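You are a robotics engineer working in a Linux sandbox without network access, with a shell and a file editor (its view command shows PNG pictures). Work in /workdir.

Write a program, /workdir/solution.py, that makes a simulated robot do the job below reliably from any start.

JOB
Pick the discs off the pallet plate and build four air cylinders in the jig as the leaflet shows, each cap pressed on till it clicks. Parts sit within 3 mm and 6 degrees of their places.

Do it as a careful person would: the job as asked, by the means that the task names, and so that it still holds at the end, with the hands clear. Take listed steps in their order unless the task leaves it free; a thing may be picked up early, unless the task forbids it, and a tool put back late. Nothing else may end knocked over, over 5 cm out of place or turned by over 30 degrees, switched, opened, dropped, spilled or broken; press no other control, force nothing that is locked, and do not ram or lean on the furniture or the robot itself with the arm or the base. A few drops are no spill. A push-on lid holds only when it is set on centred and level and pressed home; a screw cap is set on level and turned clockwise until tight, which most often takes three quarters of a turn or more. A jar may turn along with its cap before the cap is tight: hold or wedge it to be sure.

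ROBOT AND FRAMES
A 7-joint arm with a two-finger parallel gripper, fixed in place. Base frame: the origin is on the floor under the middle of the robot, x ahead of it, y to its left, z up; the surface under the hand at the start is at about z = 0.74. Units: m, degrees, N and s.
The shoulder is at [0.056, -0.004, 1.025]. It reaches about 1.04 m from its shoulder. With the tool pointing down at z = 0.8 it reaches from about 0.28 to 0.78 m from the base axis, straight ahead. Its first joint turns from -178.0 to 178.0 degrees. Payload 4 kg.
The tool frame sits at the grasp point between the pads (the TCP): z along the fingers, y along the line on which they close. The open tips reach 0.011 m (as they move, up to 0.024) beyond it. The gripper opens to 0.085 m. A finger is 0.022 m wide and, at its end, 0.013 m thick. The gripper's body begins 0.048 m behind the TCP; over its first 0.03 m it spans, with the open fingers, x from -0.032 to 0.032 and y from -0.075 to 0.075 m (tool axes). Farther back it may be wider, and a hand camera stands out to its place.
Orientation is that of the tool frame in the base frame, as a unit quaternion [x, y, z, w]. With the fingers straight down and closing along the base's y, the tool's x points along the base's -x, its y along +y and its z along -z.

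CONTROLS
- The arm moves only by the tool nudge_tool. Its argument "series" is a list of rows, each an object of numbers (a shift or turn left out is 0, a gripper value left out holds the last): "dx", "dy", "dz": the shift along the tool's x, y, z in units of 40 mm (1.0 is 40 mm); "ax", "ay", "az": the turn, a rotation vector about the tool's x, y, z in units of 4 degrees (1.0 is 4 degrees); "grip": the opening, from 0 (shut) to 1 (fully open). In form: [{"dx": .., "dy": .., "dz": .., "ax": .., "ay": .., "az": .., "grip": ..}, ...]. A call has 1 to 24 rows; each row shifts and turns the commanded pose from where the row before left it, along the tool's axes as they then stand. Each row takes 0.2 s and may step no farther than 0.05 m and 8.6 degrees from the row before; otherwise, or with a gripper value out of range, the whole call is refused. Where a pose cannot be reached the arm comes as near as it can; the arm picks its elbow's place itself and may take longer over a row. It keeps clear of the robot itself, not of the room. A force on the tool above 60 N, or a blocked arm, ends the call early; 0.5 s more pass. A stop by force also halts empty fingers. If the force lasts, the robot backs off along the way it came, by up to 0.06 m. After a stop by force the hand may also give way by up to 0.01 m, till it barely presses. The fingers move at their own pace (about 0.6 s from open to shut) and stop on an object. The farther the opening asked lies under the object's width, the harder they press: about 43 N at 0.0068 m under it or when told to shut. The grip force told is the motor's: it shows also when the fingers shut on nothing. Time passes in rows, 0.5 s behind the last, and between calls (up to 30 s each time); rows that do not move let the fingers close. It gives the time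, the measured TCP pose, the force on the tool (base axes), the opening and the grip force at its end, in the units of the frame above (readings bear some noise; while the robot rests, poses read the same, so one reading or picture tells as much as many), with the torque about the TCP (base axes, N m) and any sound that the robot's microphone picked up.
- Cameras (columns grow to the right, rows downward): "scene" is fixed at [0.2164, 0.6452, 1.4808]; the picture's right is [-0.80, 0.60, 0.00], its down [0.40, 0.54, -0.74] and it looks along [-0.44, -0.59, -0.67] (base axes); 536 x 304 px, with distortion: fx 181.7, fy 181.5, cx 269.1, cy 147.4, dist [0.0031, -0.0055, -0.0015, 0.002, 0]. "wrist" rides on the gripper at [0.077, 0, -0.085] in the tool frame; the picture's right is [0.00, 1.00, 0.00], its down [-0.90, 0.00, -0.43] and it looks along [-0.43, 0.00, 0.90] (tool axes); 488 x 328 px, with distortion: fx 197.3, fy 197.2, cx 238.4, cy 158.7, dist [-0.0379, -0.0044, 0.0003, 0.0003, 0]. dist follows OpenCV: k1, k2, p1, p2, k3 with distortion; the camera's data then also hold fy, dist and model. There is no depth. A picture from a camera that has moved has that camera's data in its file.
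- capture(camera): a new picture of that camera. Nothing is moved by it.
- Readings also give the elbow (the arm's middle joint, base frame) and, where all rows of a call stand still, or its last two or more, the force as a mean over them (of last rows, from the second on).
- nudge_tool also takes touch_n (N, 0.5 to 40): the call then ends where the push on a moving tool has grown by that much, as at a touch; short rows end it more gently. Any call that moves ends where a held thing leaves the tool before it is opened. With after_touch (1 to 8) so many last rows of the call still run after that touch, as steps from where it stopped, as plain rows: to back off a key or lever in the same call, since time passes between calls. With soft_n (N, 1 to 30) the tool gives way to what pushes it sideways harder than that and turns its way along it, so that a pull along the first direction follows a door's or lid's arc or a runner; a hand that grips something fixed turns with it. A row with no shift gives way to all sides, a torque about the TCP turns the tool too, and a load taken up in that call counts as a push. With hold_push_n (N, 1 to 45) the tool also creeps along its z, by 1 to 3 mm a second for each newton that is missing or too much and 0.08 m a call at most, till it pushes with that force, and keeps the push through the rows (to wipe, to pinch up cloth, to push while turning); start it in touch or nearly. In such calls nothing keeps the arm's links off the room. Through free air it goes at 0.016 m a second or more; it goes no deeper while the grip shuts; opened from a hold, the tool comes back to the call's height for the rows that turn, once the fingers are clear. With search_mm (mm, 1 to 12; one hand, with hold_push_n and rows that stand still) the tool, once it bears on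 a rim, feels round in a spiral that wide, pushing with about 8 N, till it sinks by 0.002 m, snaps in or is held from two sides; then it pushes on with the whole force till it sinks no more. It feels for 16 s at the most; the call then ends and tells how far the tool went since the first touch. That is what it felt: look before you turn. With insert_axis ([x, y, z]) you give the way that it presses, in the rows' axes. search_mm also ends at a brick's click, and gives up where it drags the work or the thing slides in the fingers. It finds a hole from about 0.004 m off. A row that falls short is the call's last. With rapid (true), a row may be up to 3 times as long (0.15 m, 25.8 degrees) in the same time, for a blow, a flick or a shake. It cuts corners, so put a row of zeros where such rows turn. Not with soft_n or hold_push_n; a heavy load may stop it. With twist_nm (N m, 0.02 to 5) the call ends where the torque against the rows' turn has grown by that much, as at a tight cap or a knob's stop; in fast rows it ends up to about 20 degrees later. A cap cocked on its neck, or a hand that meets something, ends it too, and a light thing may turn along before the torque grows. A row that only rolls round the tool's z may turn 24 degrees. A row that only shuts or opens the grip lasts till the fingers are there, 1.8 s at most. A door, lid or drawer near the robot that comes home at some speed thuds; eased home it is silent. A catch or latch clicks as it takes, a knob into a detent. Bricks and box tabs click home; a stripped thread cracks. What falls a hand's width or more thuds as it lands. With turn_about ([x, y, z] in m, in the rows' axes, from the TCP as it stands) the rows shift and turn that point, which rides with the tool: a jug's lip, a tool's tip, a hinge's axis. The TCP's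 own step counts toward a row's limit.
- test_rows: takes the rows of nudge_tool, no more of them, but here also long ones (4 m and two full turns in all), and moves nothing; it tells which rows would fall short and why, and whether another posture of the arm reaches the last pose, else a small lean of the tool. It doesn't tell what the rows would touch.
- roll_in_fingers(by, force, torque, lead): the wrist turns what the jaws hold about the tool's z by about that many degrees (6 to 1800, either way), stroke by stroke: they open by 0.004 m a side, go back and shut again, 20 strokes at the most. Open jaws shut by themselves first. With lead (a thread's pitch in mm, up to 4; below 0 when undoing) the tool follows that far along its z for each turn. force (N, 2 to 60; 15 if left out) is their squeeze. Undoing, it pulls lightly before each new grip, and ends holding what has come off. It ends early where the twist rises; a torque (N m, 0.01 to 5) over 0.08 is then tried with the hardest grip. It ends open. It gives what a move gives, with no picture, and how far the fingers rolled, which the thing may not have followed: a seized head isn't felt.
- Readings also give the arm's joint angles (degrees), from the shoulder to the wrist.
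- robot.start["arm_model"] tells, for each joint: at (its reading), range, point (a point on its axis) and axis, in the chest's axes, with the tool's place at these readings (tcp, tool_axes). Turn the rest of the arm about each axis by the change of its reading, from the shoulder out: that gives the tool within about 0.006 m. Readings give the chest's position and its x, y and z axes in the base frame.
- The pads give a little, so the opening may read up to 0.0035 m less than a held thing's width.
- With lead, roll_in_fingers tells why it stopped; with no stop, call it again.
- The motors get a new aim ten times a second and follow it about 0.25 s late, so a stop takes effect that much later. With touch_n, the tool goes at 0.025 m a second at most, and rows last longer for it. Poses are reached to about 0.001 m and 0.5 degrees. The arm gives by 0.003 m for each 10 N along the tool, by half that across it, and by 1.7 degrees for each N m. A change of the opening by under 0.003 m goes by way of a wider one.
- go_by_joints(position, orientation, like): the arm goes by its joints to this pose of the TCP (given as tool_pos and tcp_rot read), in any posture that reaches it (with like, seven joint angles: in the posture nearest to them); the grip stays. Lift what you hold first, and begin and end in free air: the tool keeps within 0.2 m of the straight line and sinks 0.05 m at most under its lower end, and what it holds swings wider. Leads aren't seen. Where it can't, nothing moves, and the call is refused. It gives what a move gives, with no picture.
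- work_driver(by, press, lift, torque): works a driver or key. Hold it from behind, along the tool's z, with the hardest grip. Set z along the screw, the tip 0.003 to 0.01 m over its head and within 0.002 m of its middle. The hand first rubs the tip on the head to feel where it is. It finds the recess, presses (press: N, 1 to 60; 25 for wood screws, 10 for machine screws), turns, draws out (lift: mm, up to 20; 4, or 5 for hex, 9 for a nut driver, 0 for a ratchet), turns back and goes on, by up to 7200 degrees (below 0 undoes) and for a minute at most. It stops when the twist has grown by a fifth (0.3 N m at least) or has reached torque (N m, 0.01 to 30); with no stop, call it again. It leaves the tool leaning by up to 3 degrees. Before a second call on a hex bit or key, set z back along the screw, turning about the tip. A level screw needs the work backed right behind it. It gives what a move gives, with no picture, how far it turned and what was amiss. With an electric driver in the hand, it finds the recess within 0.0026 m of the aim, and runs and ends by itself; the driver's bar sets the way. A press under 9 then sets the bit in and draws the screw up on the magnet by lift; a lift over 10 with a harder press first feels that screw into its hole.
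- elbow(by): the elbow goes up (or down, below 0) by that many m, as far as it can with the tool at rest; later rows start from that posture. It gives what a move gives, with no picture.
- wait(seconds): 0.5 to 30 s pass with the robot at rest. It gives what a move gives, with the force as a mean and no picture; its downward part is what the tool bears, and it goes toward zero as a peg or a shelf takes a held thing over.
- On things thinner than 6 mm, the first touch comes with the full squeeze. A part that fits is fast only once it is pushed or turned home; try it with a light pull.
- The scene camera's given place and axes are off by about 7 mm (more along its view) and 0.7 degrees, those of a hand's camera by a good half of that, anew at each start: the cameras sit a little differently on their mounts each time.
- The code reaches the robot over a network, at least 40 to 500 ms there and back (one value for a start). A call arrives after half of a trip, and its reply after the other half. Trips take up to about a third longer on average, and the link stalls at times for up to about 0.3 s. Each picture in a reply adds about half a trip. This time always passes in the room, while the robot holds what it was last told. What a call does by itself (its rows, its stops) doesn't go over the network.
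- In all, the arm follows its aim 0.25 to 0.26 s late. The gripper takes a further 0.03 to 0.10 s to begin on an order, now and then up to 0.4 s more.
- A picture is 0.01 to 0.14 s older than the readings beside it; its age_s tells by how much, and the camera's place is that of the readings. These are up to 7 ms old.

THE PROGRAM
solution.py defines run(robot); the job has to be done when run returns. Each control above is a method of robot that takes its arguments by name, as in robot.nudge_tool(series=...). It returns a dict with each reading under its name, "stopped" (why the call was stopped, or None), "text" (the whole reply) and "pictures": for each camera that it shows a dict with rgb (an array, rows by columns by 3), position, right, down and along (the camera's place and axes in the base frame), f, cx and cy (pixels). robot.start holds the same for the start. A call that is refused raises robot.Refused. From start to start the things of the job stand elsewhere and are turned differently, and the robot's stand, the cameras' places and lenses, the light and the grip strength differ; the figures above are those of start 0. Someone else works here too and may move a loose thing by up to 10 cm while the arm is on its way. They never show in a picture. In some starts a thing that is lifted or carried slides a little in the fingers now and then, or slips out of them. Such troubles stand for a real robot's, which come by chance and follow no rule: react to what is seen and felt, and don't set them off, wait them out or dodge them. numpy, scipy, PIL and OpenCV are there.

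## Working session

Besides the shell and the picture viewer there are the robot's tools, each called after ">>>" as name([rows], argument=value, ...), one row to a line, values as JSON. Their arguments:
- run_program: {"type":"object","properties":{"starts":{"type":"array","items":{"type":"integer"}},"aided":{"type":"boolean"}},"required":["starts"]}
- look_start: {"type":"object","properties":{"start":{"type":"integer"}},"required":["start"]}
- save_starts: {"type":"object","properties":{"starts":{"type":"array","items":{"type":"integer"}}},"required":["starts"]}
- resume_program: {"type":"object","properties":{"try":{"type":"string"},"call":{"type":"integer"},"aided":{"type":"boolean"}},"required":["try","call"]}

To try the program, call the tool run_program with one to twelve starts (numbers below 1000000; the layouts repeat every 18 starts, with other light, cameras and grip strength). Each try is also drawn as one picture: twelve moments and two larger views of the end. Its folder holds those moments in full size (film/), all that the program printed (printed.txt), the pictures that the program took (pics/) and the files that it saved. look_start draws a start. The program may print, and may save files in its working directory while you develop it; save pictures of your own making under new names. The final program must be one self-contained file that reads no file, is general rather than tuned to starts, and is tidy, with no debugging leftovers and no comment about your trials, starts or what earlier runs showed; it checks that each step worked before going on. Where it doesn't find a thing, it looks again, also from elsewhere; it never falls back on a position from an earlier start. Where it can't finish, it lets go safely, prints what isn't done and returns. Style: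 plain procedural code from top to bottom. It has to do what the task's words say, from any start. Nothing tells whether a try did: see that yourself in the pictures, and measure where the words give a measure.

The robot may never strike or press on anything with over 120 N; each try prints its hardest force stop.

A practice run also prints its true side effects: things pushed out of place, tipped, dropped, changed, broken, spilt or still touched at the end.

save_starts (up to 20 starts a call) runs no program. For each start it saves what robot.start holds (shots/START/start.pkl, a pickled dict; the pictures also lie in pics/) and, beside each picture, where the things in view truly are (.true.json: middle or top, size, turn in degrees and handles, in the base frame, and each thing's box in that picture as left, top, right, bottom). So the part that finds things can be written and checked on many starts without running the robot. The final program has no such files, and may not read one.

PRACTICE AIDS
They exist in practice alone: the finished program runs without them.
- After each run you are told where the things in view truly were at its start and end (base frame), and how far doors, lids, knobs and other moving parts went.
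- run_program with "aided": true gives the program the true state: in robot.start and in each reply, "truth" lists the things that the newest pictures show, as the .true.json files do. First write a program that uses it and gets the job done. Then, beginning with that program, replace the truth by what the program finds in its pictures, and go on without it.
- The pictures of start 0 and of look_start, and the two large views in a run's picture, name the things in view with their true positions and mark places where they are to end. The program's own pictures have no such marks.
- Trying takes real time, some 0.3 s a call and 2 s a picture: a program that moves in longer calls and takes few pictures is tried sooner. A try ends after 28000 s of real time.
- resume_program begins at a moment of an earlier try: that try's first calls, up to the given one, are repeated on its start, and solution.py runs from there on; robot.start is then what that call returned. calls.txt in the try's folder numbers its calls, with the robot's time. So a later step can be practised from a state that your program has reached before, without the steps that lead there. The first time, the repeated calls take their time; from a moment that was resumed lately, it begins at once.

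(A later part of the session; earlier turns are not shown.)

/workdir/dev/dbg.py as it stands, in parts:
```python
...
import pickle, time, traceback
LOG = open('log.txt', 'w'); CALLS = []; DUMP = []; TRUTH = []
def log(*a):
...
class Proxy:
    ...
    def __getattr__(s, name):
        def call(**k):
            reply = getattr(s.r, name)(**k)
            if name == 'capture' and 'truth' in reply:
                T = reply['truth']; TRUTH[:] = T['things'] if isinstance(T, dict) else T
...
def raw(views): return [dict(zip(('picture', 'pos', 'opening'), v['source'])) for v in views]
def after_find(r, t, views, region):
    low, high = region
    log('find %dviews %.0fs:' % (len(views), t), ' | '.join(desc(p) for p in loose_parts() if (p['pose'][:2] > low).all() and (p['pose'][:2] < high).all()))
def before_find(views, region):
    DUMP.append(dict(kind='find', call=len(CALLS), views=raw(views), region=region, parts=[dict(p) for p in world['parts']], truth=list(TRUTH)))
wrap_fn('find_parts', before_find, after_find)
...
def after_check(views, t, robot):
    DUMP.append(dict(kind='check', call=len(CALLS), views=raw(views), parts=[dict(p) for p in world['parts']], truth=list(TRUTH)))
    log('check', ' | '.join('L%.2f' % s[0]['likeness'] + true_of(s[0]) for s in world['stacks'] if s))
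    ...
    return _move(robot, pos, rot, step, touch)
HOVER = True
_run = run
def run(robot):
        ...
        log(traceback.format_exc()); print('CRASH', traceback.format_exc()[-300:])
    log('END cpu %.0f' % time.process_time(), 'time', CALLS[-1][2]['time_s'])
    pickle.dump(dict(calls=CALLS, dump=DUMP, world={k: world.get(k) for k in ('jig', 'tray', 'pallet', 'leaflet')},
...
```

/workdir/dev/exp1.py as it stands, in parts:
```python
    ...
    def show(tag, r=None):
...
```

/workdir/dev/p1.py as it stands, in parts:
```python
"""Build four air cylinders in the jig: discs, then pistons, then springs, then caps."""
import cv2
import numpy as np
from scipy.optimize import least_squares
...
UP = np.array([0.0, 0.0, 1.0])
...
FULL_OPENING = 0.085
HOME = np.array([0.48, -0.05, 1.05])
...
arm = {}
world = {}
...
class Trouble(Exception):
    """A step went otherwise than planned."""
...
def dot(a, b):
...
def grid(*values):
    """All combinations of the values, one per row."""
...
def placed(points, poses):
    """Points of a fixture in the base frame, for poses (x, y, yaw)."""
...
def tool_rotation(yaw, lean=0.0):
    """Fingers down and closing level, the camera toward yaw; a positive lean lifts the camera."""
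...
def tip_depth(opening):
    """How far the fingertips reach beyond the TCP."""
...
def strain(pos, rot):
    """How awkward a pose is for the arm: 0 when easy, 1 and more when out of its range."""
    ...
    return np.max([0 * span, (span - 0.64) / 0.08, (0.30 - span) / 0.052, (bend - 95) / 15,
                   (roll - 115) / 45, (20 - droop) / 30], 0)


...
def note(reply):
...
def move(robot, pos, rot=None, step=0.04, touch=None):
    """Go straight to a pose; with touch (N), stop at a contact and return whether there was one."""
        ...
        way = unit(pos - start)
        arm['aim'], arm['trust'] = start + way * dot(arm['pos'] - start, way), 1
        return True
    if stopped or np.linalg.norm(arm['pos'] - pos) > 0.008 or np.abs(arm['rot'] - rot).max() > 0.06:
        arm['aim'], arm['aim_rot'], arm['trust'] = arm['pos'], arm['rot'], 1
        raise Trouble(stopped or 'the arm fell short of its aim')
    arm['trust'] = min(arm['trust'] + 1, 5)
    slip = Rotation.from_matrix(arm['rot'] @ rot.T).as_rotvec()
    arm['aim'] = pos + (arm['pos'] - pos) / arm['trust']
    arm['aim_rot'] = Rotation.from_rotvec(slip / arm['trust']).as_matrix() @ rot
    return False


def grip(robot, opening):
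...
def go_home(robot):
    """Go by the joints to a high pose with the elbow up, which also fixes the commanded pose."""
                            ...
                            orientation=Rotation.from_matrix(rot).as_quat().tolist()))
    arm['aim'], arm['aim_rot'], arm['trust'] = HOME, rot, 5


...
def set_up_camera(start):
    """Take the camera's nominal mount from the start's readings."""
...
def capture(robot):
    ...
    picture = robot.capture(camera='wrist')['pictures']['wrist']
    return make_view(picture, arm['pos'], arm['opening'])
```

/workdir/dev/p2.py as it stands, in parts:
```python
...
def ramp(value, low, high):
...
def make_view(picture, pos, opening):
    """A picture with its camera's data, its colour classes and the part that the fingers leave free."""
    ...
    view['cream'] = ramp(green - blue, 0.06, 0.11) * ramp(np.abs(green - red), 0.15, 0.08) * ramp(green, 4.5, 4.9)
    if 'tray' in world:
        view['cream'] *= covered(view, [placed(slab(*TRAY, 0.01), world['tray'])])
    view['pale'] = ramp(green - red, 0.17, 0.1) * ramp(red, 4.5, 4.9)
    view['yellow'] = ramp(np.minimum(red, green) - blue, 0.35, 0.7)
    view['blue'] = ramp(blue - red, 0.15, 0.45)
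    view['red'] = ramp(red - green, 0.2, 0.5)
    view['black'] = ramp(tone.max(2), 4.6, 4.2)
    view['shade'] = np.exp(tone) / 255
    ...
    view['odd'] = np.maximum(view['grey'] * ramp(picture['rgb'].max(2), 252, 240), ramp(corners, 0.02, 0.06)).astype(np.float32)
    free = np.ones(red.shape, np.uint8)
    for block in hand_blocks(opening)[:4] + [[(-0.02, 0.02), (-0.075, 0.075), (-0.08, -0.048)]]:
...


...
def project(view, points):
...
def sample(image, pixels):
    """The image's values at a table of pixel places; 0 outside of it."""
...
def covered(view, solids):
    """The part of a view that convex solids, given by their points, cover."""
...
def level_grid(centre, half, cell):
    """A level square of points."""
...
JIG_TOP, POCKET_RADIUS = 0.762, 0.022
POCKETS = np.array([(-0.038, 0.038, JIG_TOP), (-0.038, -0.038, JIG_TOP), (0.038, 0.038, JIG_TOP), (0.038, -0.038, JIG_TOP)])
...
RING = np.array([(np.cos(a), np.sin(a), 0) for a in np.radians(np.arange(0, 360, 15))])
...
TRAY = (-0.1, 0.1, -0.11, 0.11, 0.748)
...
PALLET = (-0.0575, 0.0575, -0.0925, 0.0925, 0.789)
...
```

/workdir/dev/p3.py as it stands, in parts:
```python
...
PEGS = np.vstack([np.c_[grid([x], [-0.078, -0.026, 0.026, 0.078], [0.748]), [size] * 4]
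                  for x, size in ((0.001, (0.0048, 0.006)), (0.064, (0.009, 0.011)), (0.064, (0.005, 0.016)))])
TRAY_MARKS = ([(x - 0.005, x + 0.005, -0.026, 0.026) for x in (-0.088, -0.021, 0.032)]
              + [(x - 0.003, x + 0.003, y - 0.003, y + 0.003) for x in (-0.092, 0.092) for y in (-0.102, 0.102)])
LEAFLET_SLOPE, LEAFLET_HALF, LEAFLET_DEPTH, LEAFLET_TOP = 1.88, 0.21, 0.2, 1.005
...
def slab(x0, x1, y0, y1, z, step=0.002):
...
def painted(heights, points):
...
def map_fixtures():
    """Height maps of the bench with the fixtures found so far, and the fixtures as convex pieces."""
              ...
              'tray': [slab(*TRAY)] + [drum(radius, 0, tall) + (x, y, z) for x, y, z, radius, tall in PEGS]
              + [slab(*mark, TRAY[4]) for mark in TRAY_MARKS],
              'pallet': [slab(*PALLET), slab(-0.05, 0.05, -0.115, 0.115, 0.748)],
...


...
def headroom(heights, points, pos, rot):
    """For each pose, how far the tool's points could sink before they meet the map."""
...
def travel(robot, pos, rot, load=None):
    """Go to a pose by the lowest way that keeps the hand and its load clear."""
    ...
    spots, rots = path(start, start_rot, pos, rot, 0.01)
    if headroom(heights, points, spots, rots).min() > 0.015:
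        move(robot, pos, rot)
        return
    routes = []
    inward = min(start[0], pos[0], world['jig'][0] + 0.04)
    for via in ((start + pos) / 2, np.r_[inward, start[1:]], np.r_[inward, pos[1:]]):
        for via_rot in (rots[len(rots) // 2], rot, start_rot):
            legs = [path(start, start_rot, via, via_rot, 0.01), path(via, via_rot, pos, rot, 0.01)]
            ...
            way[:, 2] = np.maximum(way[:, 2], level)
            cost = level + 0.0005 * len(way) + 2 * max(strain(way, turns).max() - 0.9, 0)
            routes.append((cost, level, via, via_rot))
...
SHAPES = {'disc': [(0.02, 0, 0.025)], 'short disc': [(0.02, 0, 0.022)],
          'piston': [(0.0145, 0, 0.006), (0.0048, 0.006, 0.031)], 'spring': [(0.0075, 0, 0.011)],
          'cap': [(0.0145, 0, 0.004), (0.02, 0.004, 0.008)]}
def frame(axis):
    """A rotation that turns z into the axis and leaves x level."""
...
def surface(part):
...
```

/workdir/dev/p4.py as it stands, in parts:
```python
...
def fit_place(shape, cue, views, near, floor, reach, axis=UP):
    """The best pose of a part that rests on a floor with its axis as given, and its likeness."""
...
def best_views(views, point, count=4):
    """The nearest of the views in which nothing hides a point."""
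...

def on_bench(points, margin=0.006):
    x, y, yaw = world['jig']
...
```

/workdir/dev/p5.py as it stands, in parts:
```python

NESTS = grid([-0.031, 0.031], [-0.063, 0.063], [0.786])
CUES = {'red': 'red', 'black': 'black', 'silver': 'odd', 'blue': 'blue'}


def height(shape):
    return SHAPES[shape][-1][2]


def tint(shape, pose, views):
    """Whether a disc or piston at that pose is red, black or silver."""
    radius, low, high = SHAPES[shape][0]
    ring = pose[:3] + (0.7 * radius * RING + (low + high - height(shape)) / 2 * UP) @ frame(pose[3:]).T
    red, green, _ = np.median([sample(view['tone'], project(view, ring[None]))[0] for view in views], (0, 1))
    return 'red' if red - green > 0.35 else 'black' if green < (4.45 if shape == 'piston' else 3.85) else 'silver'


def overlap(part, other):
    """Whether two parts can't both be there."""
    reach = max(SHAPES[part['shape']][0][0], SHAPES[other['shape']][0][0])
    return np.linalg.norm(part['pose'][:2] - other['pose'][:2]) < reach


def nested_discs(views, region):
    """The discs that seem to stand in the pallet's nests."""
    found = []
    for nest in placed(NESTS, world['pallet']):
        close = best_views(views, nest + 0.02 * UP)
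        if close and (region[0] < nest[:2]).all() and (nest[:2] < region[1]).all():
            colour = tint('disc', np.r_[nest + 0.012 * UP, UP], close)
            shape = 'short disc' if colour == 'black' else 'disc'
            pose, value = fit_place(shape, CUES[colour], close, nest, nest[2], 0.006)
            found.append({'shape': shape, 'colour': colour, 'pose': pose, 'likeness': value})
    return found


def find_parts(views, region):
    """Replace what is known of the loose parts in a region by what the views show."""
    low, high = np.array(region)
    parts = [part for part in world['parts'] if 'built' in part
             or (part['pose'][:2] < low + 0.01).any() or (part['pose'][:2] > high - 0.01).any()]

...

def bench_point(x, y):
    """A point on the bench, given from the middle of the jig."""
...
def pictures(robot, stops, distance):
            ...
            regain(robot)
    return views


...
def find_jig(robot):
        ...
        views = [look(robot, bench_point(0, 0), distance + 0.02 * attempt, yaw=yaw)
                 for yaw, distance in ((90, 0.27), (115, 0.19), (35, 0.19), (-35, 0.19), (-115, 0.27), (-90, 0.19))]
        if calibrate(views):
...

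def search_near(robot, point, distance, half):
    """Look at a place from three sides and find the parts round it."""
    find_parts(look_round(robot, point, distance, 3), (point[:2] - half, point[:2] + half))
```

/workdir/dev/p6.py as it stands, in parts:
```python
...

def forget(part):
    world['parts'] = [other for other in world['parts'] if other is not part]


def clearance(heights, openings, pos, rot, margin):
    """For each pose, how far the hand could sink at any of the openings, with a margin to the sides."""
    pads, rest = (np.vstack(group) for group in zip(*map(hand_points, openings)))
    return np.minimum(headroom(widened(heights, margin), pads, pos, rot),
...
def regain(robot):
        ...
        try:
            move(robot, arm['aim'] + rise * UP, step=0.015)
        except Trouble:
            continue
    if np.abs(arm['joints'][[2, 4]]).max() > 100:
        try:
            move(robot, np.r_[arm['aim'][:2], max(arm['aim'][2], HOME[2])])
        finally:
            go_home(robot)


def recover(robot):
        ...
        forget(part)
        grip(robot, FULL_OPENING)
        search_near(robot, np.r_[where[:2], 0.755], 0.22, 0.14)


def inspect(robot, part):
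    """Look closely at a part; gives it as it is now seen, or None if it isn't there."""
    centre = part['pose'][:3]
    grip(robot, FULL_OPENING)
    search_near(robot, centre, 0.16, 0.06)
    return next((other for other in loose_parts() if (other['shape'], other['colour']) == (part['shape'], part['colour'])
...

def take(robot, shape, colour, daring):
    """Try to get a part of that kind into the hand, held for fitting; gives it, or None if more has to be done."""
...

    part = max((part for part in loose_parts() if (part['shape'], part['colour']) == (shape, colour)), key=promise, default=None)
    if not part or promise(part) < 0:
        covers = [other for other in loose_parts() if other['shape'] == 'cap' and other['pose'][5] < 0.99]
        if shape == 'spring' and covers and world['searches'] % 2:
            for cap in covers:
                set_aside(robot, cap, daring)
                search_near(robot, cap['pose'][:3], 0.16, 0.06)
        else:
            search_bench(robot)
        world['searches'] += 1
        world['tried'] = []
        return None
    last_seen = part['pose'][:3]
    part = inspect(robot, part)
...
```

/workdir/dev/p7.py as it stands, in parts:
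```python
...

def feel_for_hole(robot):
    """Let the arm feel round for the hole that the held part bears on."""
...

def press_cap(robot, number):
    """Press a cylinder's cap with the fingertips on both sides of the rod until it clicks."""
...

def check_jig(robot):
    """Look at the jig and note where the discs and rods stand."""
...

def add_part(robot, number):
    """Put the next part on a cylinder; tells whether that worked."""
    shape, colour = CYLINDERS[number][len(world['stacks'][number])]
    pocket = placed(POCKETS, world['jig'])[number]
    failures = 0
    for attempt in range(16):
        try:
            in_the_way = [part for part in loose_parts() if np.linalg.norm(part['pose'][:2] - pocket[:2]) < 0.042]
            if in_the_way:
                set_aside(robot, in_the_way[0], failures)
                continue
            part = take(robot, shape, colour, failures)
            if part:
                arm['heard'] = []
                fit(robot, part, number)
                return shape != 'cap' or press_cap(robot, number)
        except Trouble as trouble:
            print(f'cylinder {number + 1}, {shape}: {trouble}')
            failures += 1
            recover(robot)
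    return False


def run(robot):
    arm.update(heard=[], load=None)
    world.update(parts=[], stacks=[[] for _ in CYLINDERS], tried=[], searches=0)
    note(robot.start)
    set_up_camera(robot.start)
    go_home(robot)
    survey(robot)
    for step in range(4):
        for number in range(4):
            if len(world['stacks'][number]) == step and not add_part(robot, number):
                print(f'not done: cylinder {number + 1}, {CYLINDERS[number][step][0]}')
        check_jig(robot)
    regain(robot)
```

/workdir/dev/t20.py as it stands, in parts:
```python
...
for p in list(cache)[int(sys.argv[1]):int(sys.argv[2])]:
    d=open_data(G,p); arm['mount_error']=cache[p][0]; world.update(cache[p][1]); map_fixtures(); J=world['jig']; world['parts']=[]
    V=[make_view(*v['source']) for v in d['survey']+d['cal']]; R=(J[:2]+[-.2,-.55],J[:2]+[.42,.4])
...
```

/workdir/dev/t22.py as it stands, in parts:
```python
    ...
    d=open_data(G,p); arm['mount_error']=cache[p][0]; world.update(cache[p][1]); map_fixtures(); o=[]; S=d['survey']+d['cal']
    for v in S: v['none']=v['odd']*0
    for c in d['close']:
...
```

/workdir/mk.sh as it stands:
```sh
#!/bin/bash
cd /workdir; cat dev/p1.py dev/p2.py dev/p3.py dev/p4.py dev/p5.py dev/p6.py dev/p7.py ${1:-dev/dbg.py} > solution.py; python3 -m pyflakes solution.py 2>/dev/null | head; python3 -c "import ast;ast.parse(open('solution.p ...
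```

```bash
cd /workdir && sed -i "s/v\['none'\]=v\['odd'\]\*0/v['none']=ramp(v['tone'][...,1],5.2,4.0).astype(np.float32)/" dev/t22.py && python3 dev/t22.py | sed 's/.*zdisc/zdisc/'
```

```text
zdisc0.23(0.4) 0.22(5.9)']
zdisc0.26(0.6) 0.26(0.8)']
['3.62/3.72', '3.64/3.70', '4.58/4.86']
zdisc0.21(0.7) 0.29(0.6)']
zdisc0.26(0.9) 0.35(1.2)']
zdisc0.17(5.6) 0.35(0.5)']
zdisc0.24(0.2) 0.38(0.9)']
zdisc0.28(0.4) 0.26(1.0)']
zdisc0.29(0.2) 0.30(1.6)']
0.10 0.00 0.04 0.06 0.24 | 0.05 0.02 0.16 0.11 0.24 | 0.23 0.01 0.10 0.06 0.23 | 0.18 -0.01 0.16 0.06 0.22 | 0.06 0.17 0.05 0.09 0.17 | 0.08 0.10 0.20 0.04 0.24 |
```

```bash
cd /workdir && python3 - <<'E'
def sub(f,*pairs):
    p=open(f).read()
    for a,b in pairs:
        assert a in p,(f,a)
        p=p.replace(a,b)
    open(f,'w').write(p)
sub('dev/p1.py',("(20 - droop) / 30","(30 - droop) / 25"),
("""        arm['aim'], arm['trust'] = start + way * dot(arm['pos'] - start, way), 1
""","""        arm['aim'], arm['aim_rot'] = start + way * dot(arm['pos'] - start, way), rot
"""),
("arm['aim'], arm['aim_rot'], arm['trust'] = arm['pos'], arm['rot'], 1","arm['aim'], arm['aim_rot'] = arm['pos'], arm['rot']"),
("""    arm['trust'] = min(arm['trust'] + 1, 5)
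    slip = Rotation.from_matrix(arm['rot'] @ rot.T).as_rotvec()
    arm['aim'] = pos + (arm['pos'] - pos) / arm['trust']
    arm['aim_rot'] = Rotation.from_rotvec(slip / arm['trust']).as_matrix() @ rot
""","""    arm['aim'], arm['aim_rot'] = pos + 0.15 * (arm['pos'] - pos), rot
"""),
("arm['aim'], arm['aim_rot'], arm['trust'] = HOME, rot, 5","arm['aim'], arm['aim_rot'] = HOME, rot"),
("    return make_view(picture, arm['pos'], arm['opening'])","    return {**make_view(picture, arm['pos'], arm['opening']), 'stand': (arm['aim'], arm['aim_rot'])}"))
sub('dev/p2.py',("""    free = np.ones(red.shape, np.uint8)""","""    if 'tray' in world:
        labels = covered(view, [placed(slab(*label, TRAY[4]), world['tray']) for label in TRAY_LABELS]) > 0
        plain = green[view['cream'] > 0.5]
        dark = np.log(255 * cv2.GaussianBlur(view['shade'][..., 1], (0, 0), 1.5)) - (np.median(plain) if len(plain) else 5.5)
        view['odd'][labels] = ramp(dark, -0.25, -0.55)[labels]
    view['plain'] = np.zeros_like(red)
    free = np.ones(red.shape, np.uint8)"""))
sub('dev/p3.py',("""TRAY_MARKS = ([(x - 0.005, x + 0.005, -0.026, 0.026) for x in (-0.088, -0.021, 0.032)]
              + [(x - 0.003, x + 0.003, y - 0.003, y + 0.003) for x in (-0.092, 0.092) for y in (-0.102, 0.102)])""",
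"""TRAY_LABELS = [(x - 0.005, x + 0.005, -0.026, 0.026) for x in (-0.088, -0.021, 0.032)]
TRAY_SCREWS = [(x - 0.004, x + 0.004, y - 0.004, y + 0.004) for x in (-0.093, 0.093) for y in (-0.103, 0.103)]"""),
("[slab(*mark, TRAY[4]) for mark in TRAY_MARKS]","[slab(*screw, TRAY[4]) for screw in TRAY_SCREWS]"),
("""    if headroom(heights, points, spots, rots).min() > 0.015:
        move(robot, pos, rot)
        return
""","""    effort = strain(spots, rots)
    bearable = max(effort[0], effort[-1], 0.7) + 0.05
    if abs(arm['joints'][2]) > 35:
        note(robot.elbow(by=0.3))
    if headroom(heights, points, spots, rots).min() > 0.015 and effort.max() < bearable:
        move(robot, pos, rot)
        return
    halfway = rots[len(rots) // 2]
    upright = tool_rotation(np.degrees(np.arctan2(halfway[0, 1], -halfway[1, 1])))
"""),
("for via_rot in (rots[len(rots) // 2], rot, start_rot):","for via_rot in (halfway, upright, rot, start_rot):"),
("2 * max(strain(way, turns).max() - 0.9, 0)","2 * max(strain(way, turns).max() - bearable, 0)"),
)
sub('dev/p4.py',("def on_bench(points, margin=0.006)","def on_bench(points, margin=0.012)"))
p=open('dev/p5.py').read()
a=p.index("def bench_point")
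p='''

NESTS = grid([-0.031, 0.031], [-0.063, 0.063], [0.786])
STEPS = {'disc': 0, 'short disc': 0, 'piston': 1, 'spring': 2, 'cap': 3}
CUES = {'red': 'red', 'black': 'black', 'silver': 'plain', 'blue': 'blue'}


def height(shape):
    return SHAPES[shape][-1][2]


def tint(shape, pose, views):
    """Whether a disc or piston at that pose is red, black or silver."""
    inside = np.outer(np.linspace(-0.004, 0.008, 5), pose[3:]) if shape == 'piston' else 0.014 * RING @ frame(pose[3:]).T
    red, green, _ = np.median([sample(view['tone'], project(view, pose[:3] + inside[None]))[0] for view in views], (0, 1))
    return 'red' if red - green > 0.35 else 'black' if green < (4.25 if shape == 'piston' else 3.9) else 'silver'


def overlap(part, other):
    """Whether a part can't be there beside another one."""
    reach = max(SHAPES[part['shape']][0][0], SHAPES[other['shape']][0][0])
    return (np.linalg.norm(part['pose'][:2] - other['pose'][:2]) < reach
            and ('built' not in other or STEPS[other['shape']] == STEPS[part['shape']]))


def disc_shape(colour):
    return 'short disc' if colour == 'black' else 'disc'


def pallet_discs(views, region, reach):
    """The discs that seem to stand on the pallet, within reach of its nests."""
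    found = []
    for nest in placed(NESTS, world['pallet']):
        close = best_views(views, nest + 0.02 * UP)
        if close and (region[0] - reach < nest[:2]).all() and (nest[:2] < region[1] + reach).all():
            pose = max((fit_place('disc', cue, close, nest, nest[2], reach) for cue in ('red', 'black', 'plain')),
                       key=lambda fit: fit[1])[0]
            colour = tint('disc', pose, close)
            floor = nest[2] if np.linalg.norm(pose[:2] - nest[:2]) < 0.005 else PALLET[4]
            pose, value = fit_place(disc_shape(colour), CUES[colour], close, pose, floor, 0.003)
            found.append({'shape': disc_shape(colour), 'colour': colour, 'pose': pose, 'likeness': value})
    return found


def find_parts(views, region, on_jig=False):
    """Replace what is known of the loose parts in a region by what the views show."""
    low, high = np.array(region)
    parts = [part for part in world['parts'] if 'built' in part
             or (part['pose'][:2] < low + 0.01).any() or (part['pose'][:2] > high - 0.01).any()]

    def add(candidates, least):
        for part in sorted(candidates, key=lambda part: -part['likeness']):
            if part['likeness'] > least and not any(overlap(part, other) for other in parts):
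                parts.append(part)

    def spots(cue, radius):
        if cue == 'odd':
            fixtures = [name for name in world['pieces'] if not (on_jig and name == 'jig')]
            known = [part for part in parts if not (on_jig and 'built' in part)]
        else:
            fixtures, known = ['leaflet'], [part for part in parts if part['colour'] == cue]
        solids = [piece for name in fixtures for piece in world['pieces'][name]] + [surface(part)[::7] for part in known]
        return [(spot, share, best_views(views, spot)) for spot, share in stains(views, cue, solids, region, radius)
                if best_views(views, spot)]

    def disc_missing():
        return sum(STEPS[part['shape']] == 0 for part in parts) < 4

    for reach, least in ((0.005, 0.17), (0.045, 0.21)):
        if disc_missing() and (reach < 0.01 or world['disc_lost']):
            add(pallet_discs(views, (low, high), reach), least)
    for shape, colour in (('cap', 'blue'), ('disc', 'red')):
        add([{**fit_part(shape, colour, close, spot, 0.008), 'colour': colour} for spot, _, close in spots(colour, 0.02)], 0.22)
    for spot, share, close in spots('odd', 0.02) if disc_missing() else []:
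        colour = tint('disc', np.r_[spot + 0.007 * UP, UP], close)
        if share > 0.45:
            add([{**fit_part(disc_shape(colour), 'odd', close, spot, 0.01), 'colour': colour, 'share': share}], 0.25)
    candidates = []
    for spot, share, close in spots('odd', 0.008):
        if np.linalg.norm(placed(PEGS[:, :3], world['tray'])[:, :2] - spot[:2], axis=1).min() < 0.006:
            continue
        piston = fit_part('piston', 'odd', close, spot, 0.008)
        candidates.append({**piston, 'colour': tint('piston', piston['pose'], close), 'share': share})
        if share > 0.55 and piston['likeness'] < 0.3:
            spring = fit_part('spring', 'odd', close, spot, 0.005)
            candidates.append({**spring, 'colour': 'silver', 'share': share,
                               'likeness': spring['likeness'] + min(share - 0.78, 0) / 2})
    add([part for part in candidates if part['colour'] != 'red'], 0.19)
    world['parts'] = parts


def changes(view, earlier):
    """Where a view of the jig differs from an earlier one from the same place."""
    corners = level_grid(np.r_[world['jig'][:2], JIG_TOP + 0.01], 0.06, 0.06).reshape(-1, 3)
    warp = cv2.findHomography(project(earlier, corners), project(view, corners))[0]
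    before = cv2.warpPerspective(earlier['tone'], warp, view['free'].shape[::-1], borderMode=cv2.BORDER_REPLICATE)
    before += np.median((view['tone'] - before)[covered(view, world['pieces']['jig']) > 0], 0)
    square = np.ones((3, 3))
    excess = np.maximum(view['tone'] - cv2.dilate(before, square), cv2.erode(before, square) - view['tone']).max(2)
    return cv2.morphologyEx(ramp(excess, 0.05, 0.15), cv2.MORPH_CLOSE, square)


'''+p[a:]
open('dev/p5.py','w').write(p)
sub('dev/p5.py',("""            return views
    raise Trouble('the views""","""            world['before'] = [views[k] for k in (1, 3, 5)]
            return views
    raise Trouble('the views"""),
("((90, 0.27), (115, 0.19), (35, 0.19), (-35, 0.19), (-115, 0.27), (-90, 0.19))","((90, 0.27), (115, 0.19), (50, 0.19), (0, 0.19), (-60, 0.27), (-115, 0.19))"))
sub('dev/p6.py',("""    if np.abs(arm['joints'][[2, 4]]).max() > 100:
        try:
            move(robot, np.r_[arm['aim'][:2], max(arm['aim'][2], HOME[2])])
        finally:
            go_home(robot)
""","""    if arm['joints'][5] < 0 or np.abs(arm['joints'][[2, 4]]).max() > 100:
        with suppress(Trouble):
            move(robot, np.r_[min(arm['aim'][0], world['jig'][0] + 0.1), arm['aim'][1], max(arm['aim'][2], HOME[2])])
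        go_home(robot)
"""),("""        try:
            move(robot, arm['aim'] + rise * UP, step=0.015)
        except Trouble:
            continue
""","""        with suppress(Trouble):
            move(robot, arm['aim'] + rise * UP, step=0.015)
"""),
("""        forget(part)
        grip(robot, FULL_OPENING)
        search_near(robot, np.r_[where[:2], 0.755], 0.22, 0.14)
""","""        forget(part)
        world['disc_lost'] = STEPS[part['shape']] == 0
        grip(robot, FULL_OPENING)
        search_near(robot, np.r_[where[:2], 0.755], 0.22, 0.14)
        if np.abs(where[:2] - world['jig'][:2]).max() < 0.15:
            check_jig(robot)
"""),
("""    grip(robot, FULL_OPENING)
    search_near(robot, centre, 0.16, 0.06)
    return next((other for other in loose_parts() if (other['shape'], other['colour']) == (part['shape'], part['colour'])
                 and np.linalg.norm(other['pose'][:2] - centre[:2]) < 0.02), None)
""","""    grip(robot, FULL_OPENING)
    if np.abs(centre[:2] - world['jig'][:2]).max() < 0.08:
        check_jig(robot)
    else:
        search_near(robot, centre, 0.16, 0.06, 2 if centre[2] > PALLET[4] else 3)
    alike = [other for other in loose_parts() if (other['shape'], other['colour']) == (part['shape'], part['colour'])
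             and np.linalg.norm(other['pose'][:2] - centre[:2]) < 0.04]
    return min(alike, key=lambda other: np.linalg.norm(other['pose'][:3] - centre), default=None)
"""),
("""    if not part or promise(part) < 0:
        covers = [other for other in loose_parts() if other['shape'] == 'cap' and other['pose'][5] < 0.99]
        if shape == 'spring' and covers and world['searches'] % 2:
            for cap in covers:
                set_aside(robot, cap, daring)
                search_near(robot, cap['pose'][:3], 0.16, 0.06)
        else:
            search_bench(robot)
        world['searches'] += 1
        world['tried'] = []
        return None
""","""    if not part or promise(part) < 0:
        search(robot, shape, daring)
        return None
"""),
("def take(robot,",'''def search(robot, shape, daring):
    """Look for a missing part: under the caps that lie aslant, all over the bench and on the jig."""
    covers = [part for part in loose_parts() if part['shape'] == 'cap' and part['pose'][5] < 0.99]
    world['searches'] += 1
    world['disc_lost'] = STEPS[shape] == 0
    if shape == 'spring' and covers and world['searches'] > 1:
        set_aside(robot, covers[0], daring)
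        search_near(robot, covers[0]['pose'][:3], 0.16, 0.06)
    else:
        grip(robot, FULL_OPENING)
        search_bench(robot)
        check_jig(robot)


def take(robot,'''))
sub('dev/p1.py',("import cv2\n","from contextlib import suppress\n\nimport cv2\n"))
sub('dev/p5.py',('''def search_near(robot, point, distance, half):
    """Look at a place from three sides and find the parts round it."""
    find_parts(look_round(robot, point, distance, 3),''','''def search_near(robot, point, distance, half, count=3):
    """Look at a place from several sides and find the parts round it."""
    find_parts(look_round(robot, point, distance, count),'''))
p=open('dev/p7.py').read()
a=p.index("def feel_for_hole"); b=p.index("def press_cap")
p=p[:a]+'''def middle_of(number):
    stack = world['stacks'][number]
    return stack[0]['pose'][:2] if stack else placed(POCKETS, world['jig'])[number, :2]


def rim_of(number):
    return POCKET_FLOOR + height(CYLINDERS[number][0][0])


def seat_of(number, step):
    """The height at which the foot of a cylinder's part rests."""
    return (POCKET_FLOOR, BORE_FLOOR, BORE_FLOOR + 0.006, rim_of(number) - 0.004)[step]


def build_in(part, number):
    stack = world['stacks'][number]
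    part['pose'][2:] = np.r_[seat_of(number, len(stack)) + height(part['shape']) / 2, UP]
    part['built'] = number
    stack.append(part)


def fit(robot, part, number):
    """Lower the held part into or onto a cylinder until it is seated or threaded, and let go."""
    shape, step, rim = part['shape'], STEPS[part['shape']], rim_of(number)
    held, width = part['in_hand'], 2 * HANDLES[shape][0]
    foot = held[:3] - held[3:] * height(shape) / 2
    entry = (JIG_TOP, rim, ROD_TOP, ROD_TOP)[step]
    end = max(seat_of(number, step), rim + tip_depth(width) - foot[2]) if step else POCKET_FLOOR
    rot = level_turn(np.r_[middle_of(number), end + foot[2]], width + 0.012, world['stacks'][number])
    origin = np.r_[middle_of(number), 0] - rot @ foot
    travel(robot, origin + (entry + 0.016) * UP, rot, part)
    for shift in np.vstack([np.zeros(3), 0.002 * RING[::4]]):
        if shift.any():
            move(robot, origin + shift + (entry + 0.005) * UP, rot)
        touched = move(robot, origin + shift + (end - 0.004) * UP, rot, 0.002, touch=3)
        if step == 0 or arm['pos'][2] - origin[2] < entry - 0.004:
            break
    else:
        raise Trouble(f'the {shape} did not go in')
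    if not touched or not holds(part):
        raise Trouble(f'the {shape} did not meet its seat')
    let_go(robot, part)
    if step == 0 and part['pose'][2] > end + height(shape) / 2 + 0.003:
        check_jig(robot)
    else:
        build_in(part, number)


'''+p[b:]
a=p.index("def check_jig"); b=p.index("def add_part")
p=p[:a]+'''def map_stacks():
    """Enter the discs and pistons in the jig into the map of floors."""
    map_fixtures()
    for stack in world['stacks']:
        if stack:
            points = surface(stack[0])
            points[np.linalg.norm((points - stack[0]['pose'][:3])[:, :2], axis=1) < 0.015, 2] = BORE_FLOOR + 0.006 * (len(stack) > 1)
            world['floor'] = painted(world['floor'], points)


def check_jig(robot):
    """Compare the jig with how it looked before this step: find what is fitted and what lies loose on it."""
    grip(robot, FULL_OPENING)
    views, step = [], world['step']
    for earlier in world['before']:
        travel(robot, *earlier['stand'])
        view = capture(robot)
        views.append({**view, 'changed': changes(view, earlier), 'stand': earlier['stand']})
    for number, stack in enumerate(world['stacks']):
        shape, colour = CYLINDERS[number][step]
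        if len(stack) == step:
            pose, value = fit_place(shape, 'changed', views, middle_of(number), seat_of(number, step), 0.002)
            world['dbg'].append((number, shape, value, tint(shape, pose, views)))
            if value > 0.3 and (step > 1 or tint(shape, pose, views) == colour):
                part = {'shape': shape, 'colour': colour, 'pose': pose, 'likeness': value}
                world['parts'] = [other for other in world['parts'] if not overlap(part, other)] + [part]
                build_in(part, number)
        if 0 < len(stack) < 4:
            disc = stack[0]
            disc['pose'], disc['likeness'] = fit_place(disc['shape'], CUES[disc['colour']], views, disc['pose'], POCKET_FLOOR, 0.003)
            for part in stack[1:]:
                part['pose'][:2] = disc['pose'][:2]
    map_stacks()
    done = [np.vstack([surface(part)[::7] for part in stack]) for stack in world['stacks'] if len(stack) > step]
    for view in views:
        view['odd'] = np.where(covered(view, world['pieces']['jig'] + [surface(part)[::7] for part in world['parts'] if 'built' in part]),
                               view['changed'] * (1 - cv2.dilate(covered(view, done), np.ones((5, 5)))), view['odd'])
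    if len(done) < 4:
        find_parts(views, (world['jig'][:2] - 0.095, world['jig'][:2] + 0.095), on_jig=True)
    return views


'''+p[b:]
a=p.index("def add_part")
p=p[:a]+'''def add_part(robot, number):
    """Put this step's part on a cylinder; tells whether that worked."""
    stack, step = world['stacks'][number], world['step']
    shape, colour = CYLINDERS[number][step]
    failures = world['searches'] = 0
    for _ in range(16):
        try:
            in_the_way = [part for part in loose_parts() if np.linalg.norm(part['pose'][:2] - middle_of(number)) < 0.041]
            if len(stack) > step:
                return shape != 'cap' or press_cap(robot, number)
            elif world['searches'] > 3:
                break
            elif in_the_way and (in_the_way[0]['shape'], in_the_way[0]['colour']) != (shape, colour):
                set_aside(robot, in_the_way[0], failures)
            elif part := take(robot, shape, colour, failures, in_the_way):
                arm['heard'] = []
                fit(robot, part, number)
        except Trouble as trouble:
            print(f'cylinder {number + 1}, {shape}: {trouble}')
            failures += 1
            with suppress(Trouble):
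                recover(robot)
    return False


def run(robot):
    arm.update(heard=[], load=None)
    world.update(parts=[], stacks=[[] for _ in CYLINDERS], tried=[], disc_lost=False, dbg=[])
    note(robot.start)
    set_up_camera(robot.start)
    go_home(robot)
    survey(robot)
    for step in range(4):
        world['step'] = step
        for number in range(4):
            if len(world['stacks'][number]) >= step and not add_part(robot, number):
                print(f'not done: cylinder {number + 1}, {CYLINDERS[number][step][0]}')
        world['before'] = check_jig(robot)
    regain(robot)
'''
open('dev/p7.py','w').write(p)
sub('dev/p6.py',("def take(robot, shape, colour, daring):","def take(robot, shape, colour, daring, first):"),
("    part = max((part for part in loose_parts() if (part","    part = max((part for part in first or loose_parts() if (part"))
sub('dev/dbg.py',("def after_find(r, t, views, region):","def after_find(r, t, views, region, on_jig=False):"),("def before_find(views, region):\n","def before_find(views, region, on_jig=False):\n    if on_jig: return\n"),
("            reply = getattr(s.r, name)(**k)\n","            if len(CALLS) > CAP: raise RuntimeError('call cap')\n            t0 = time.time(); reply = getattr(s.r, name)(**k); WALL[name] = WALL.get(name, 0) + time.time() - t0\n            if name == 'elbow': log('    elbow', np.round(CALLS[-1][2]['joint angles'] or 0).tolist(), '->', np.round(reply['joint angles']).tolist())\n"),
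("CALLS = []; DUMP","CAP = 800; WALL = {}; T0 = time.time(); CALLS = []; DUMP"),
("'time', CALLS[-1][2]['time_s'])","'time', CALLS[-1][2]['time_s'], 'wall', round(time.time() - T0), {k: (round(v), sum(c[0] == k for c in CALLS)) for k, v in WALL.items()})"),
("""    DUMP.append(dict(kind='check', call=len(CALLS), views=raw(views),""","""    log('   tests', [(n + 1, s, round(float(v), 2), c) for n, s, v, c in world['dbg']]); world['dbg'].clear()
    DUMP.append(dict(kind='check', step=world['step'], before=raw(world['before']), call=len(CALLS), views=raw(views),"""),
("HOVER = True","HOVER = False"))
E
./mk.sh; sed -i "s/world\['parts'\]=\[\]/world['parts']=[]; world['disc_lost']=False/g" dev/t17.py dev/t20.py; (OMP_NUM_THREADS=1 python3 dev/t17.py 0 4 s > v/a.txt 2>&1 &  OMP_NUM_THREADS=1 python3 dev/t20.py 0 1 > v/b.txt 2>&1; wait); cat v/a.txt; grep "direct 0" v/b.txt
```

```text
start30 19s rD 63 0.6 | rD 61 0.7 | bS 55 0.5 | sD 37 0.6 | bC 47 1.5 | bC 47 1.1 | bC 46 0.6T8:10 | bC 46 0.8 | bP 51/82 1.6 | sS 45/80 1.6 | sS 43/86 1.6 | sS 36/84 1.2 | bP 33/80 0.7 | sP 28/66 0.9 | sS 27/82 1.6T90:90 | !sS 24/69 (-50,-170)T0 | !sS 22/73 (-38,-342)T90
start31 14s rD 69 0.7 | rD 62 0.7 | bS 51 0.5 | sD 27 0.9 | bC 46 1.0 | bC 45 0.9 | bC 42 0.8T46:43 | bC 38 1.3T6:0 | bP 46/73 0.9 | sS 45/83 1.3 | bP 43/70 0.7 | sS 43/87 1.2 | sP 42/72 0.8 | sS 40/85 1.1 | sS 36/84 2.8T35:55 | sP 27/52 1.1 | !sS 25/57 (-68,-95)T20
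start32 14s rD 59 0.7 | rD 54 1.2 | bS 53 0.4 | sD 28 0.6 | bC 43 2.6T0:9 | bC 43 0.5 | bC 39 8.4T19:167 | bC 32 1.6T4:0 | bP 46/81 0.9 | bP 44/75 0.6 | sS 42/82 1.2 | sS 40/80 0.7 | sS 40/82 1.5 | sS 39/81 1.1 | sP 37/49 1.3 | sP 30/30 0.7T0:0 | !sS 30/70 (154,-362)T31
start35 16s rD 60 0.5 | bS 58 0.1 | rD 57 0.9 | sD 29 0.7 | bC 47 0.4 | bC 43 2.2T8:0 | bC 43 1.1 | bC 42 0.7 | bP 48/81 0.8 | sP 45/66 0.6 | sS 44/84 1.1 | sS 42/78 1.1 | bP 40/77 0.6 | sS 31/87 0.9 | sS 29/82 2.4T90:0 | sP 22/62 0.8 | !sS 20/56 (-51,-309)T20
  blue cap [185, -396, 4] T0 L0.46 cost 7.0 direct 0 bite 4.5 open 54 yaw -29 lean 29 roll 0 (0.5s)
  black piston [299, -280, 16] T0 L0.52 cost 5.7 direct 0 bite 6.2 open 24 yaw 14 lean 50 roll 0 (0.4s)
  silver spring [129, -139, 8] T90 L0.27 cost 8.9 direct 0 bite 4.5 open 29 yaw -73 lean 50 roll 0 (0.6s)
```

>>> run_program(starts=[48,22], aided=true)

```text
start 48: the program ran to its end; ended at 1413 s after 751 calls; force stops 0; side effects: none; picture: runs/017_start48/film.png
truly, at the start (base frame, m): cylinder disc middle [0.609, 0.333, 0.798], turned -90.0 degrees; return spring middle [0.74, 0.099, 0.745], turned 64.0 degrees; cylinder disc middle [0.671, 0.207, 0.797], turned -90.0 degrees; rod piston middle [0.545, -0.323, 0.76], turned -17.0 degrees; return spring middle [0.71, -0.038, 0.745], turned -1.0 degrees; cylinder disc middle [0.671, 0.333, 0.798], turned -90.0 degrees; rod piston middle [0.613, -0.225, 0.763], turned 145.0 degrees; return spring middle [0.67, -0.166, 0.753], turned -14.0 degrees; cylinder disc middle [0.609, 0.207, 0.798], turned -90.0 degrees; rod piston middle [0.594, -0.111, 0.755], turned -142.0 degrees; return spring middle [0.728, -0.12, 0.747], turned 179.0 degrees; cylinder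 cap middle [0.766, -0.058, 0.744], turned -117.0 degrees; cylinder cap middle [0.54, -0.173, 0.746], turned -56.0 degrees; cylinder cap middle [0.784, -0.376, 0.744], turned -146.0 degrees; cylinder cap middle [0.52, -0.251, 0.744], turned -131.0 degrees; pallet plate middle [0.64, 0.27, 0.767], turned 0.0 degrees
truly, at the end (base frame, m): cylinder disc middle [0.639, -0.019, 0.768], turned -84.0 degrees; rod piston middle [0.563, 0.057, 0.776], turned 153.0 degrees; cylinder disc middle [0.563, -0.018, 0.767], turned -92.0 degrees; rod piston middle [0.638, 0.056, 0.776], turned 32.0 degrees; cylinder disc middle [0.638, 0.057, 0.768], turned -88.0 degrees; rod piston middle [0.563, -0.018, 0.776], turned 145.0 degrees; cylinder disc middle [0.563, 0.057, 0.768], turned -105.0 degrees; rod piston middle [0.638, -0.019, 0.776], turned -135.0 degrees; cylinder cap middle [0.563, -0.018, 0.78], turned -71.0 degrees; cylinder cap middle [0.638, 0.057, 0.781], turned -51.0 degrees; cylinder cap middle [0.639, -0.019, 0.781], turned -135.0 degrees; cylinder cap middle [0.563, 0.057, 0.781], turned -139.0 degrees; pallet plate middle [0.64, 0.27, 0.767], turned 0.0 degrees; leaflet middle [0.911, 0.022, 0.873], turned -90.0 degrees
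cylinder 4, spring: stopped in row 3: the held thing left the tool; the commanded pose is now the measured one
cylinder 2, cap: stopped in row 4: the held thing left the tool; the commanded pose is now the measured one

start 22: the program ran to its end; ended at 930 s after 552 calls; force stops 0; side effects: none; picture: runs/017_start22/film.png
truly, at the start (base frame, m): cylinder disc middle [0.509, 0.333, 0.798], turned -90.0 degrees; rod piston middle [0.659, -0.003, 0.755], turned -129.0 degrees; return spring middle [0.459, -0.257, 0.753], turned -79.0 degrees; cylinder disc middle [0.571, 0.207, 0.797], turned -90.0 degrees; rod piston middle [0.646, -0.263, 0.763], turned -155.0 degrees; return spring middle [0.722, -0.211, 0.745], turned 102.0 degrees; cylinder disc middle [0.571, 0.333, 0.798], turned -90.0 degrees; rod piston middle [0.483, -0.362, 0.76], turned -7.0 degrees; return spring middle [0.585, -0.092, 0.745], turned -7.0 degrees; cylinder disc middle [0.509, 0.207, 0.798], turned -90.0 degrees; rod piston middle [0.338, -0.144, 0.755], turned 63.0 degrees; return spring middle [0.51, -0.153, 0.753], turned -41.0 degrees; cylinder cap middle [0.402, 0.022, 0.755], turned 144.0 degrees; cylinder cap middle [0.653, -0.069, 0.744], turned -126.0 degrees; cylinder cap middle [0.576, -0.236, 0.752], turned -19.0 degrees; cylinder cap middle [0.707, -0.265, 0.744], turned 178.0 degrees
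truly, at the end (base frame, m): cylinder disc middle [0.538, -0.018, 0.768], turned -90.0 degrees; rod piston middle [0.463, 0.057, 0.776], turned -130.0 degrees; cylinder disc middle [0.462, -0.018, 0.767], turned -90.0 degrees; rod piston middle [0.462, -0.018, 0.776], turned -121.0 degrees; cylinder disc middle [0.539, 0.059, 0.768], turned -97.0 degrees; rod piston middle [0.539, 0.058, 0.776], turned -11.0 degrees; cylinder disc middle [0.463, 0.058, 0.768], turned -105.0 degrees; rod piston middle [0.538, -0.018, 0.776], turned 58.0 degrees; cylinder cap middle [0.538, -0.018, 0.782], turned 148.0 degrees; cylinder cap middle [0.463, 0.057, 0.781], turned -128.0 degrees; cylinder cap middle [0.539, 0.059, 0.781], turned -14.0 degrees; cylinder cap middle [0.462, -0.018, 0.781], turned 177.0 degrees; pallet plate middle [0.54, 0.27, 0.767], turned 0.0 degrees; leaflet middle [0.805, 0.03, 0.873], turned -88.0 degrees
cylinder 1, piston: the fingers did not close on the part
```

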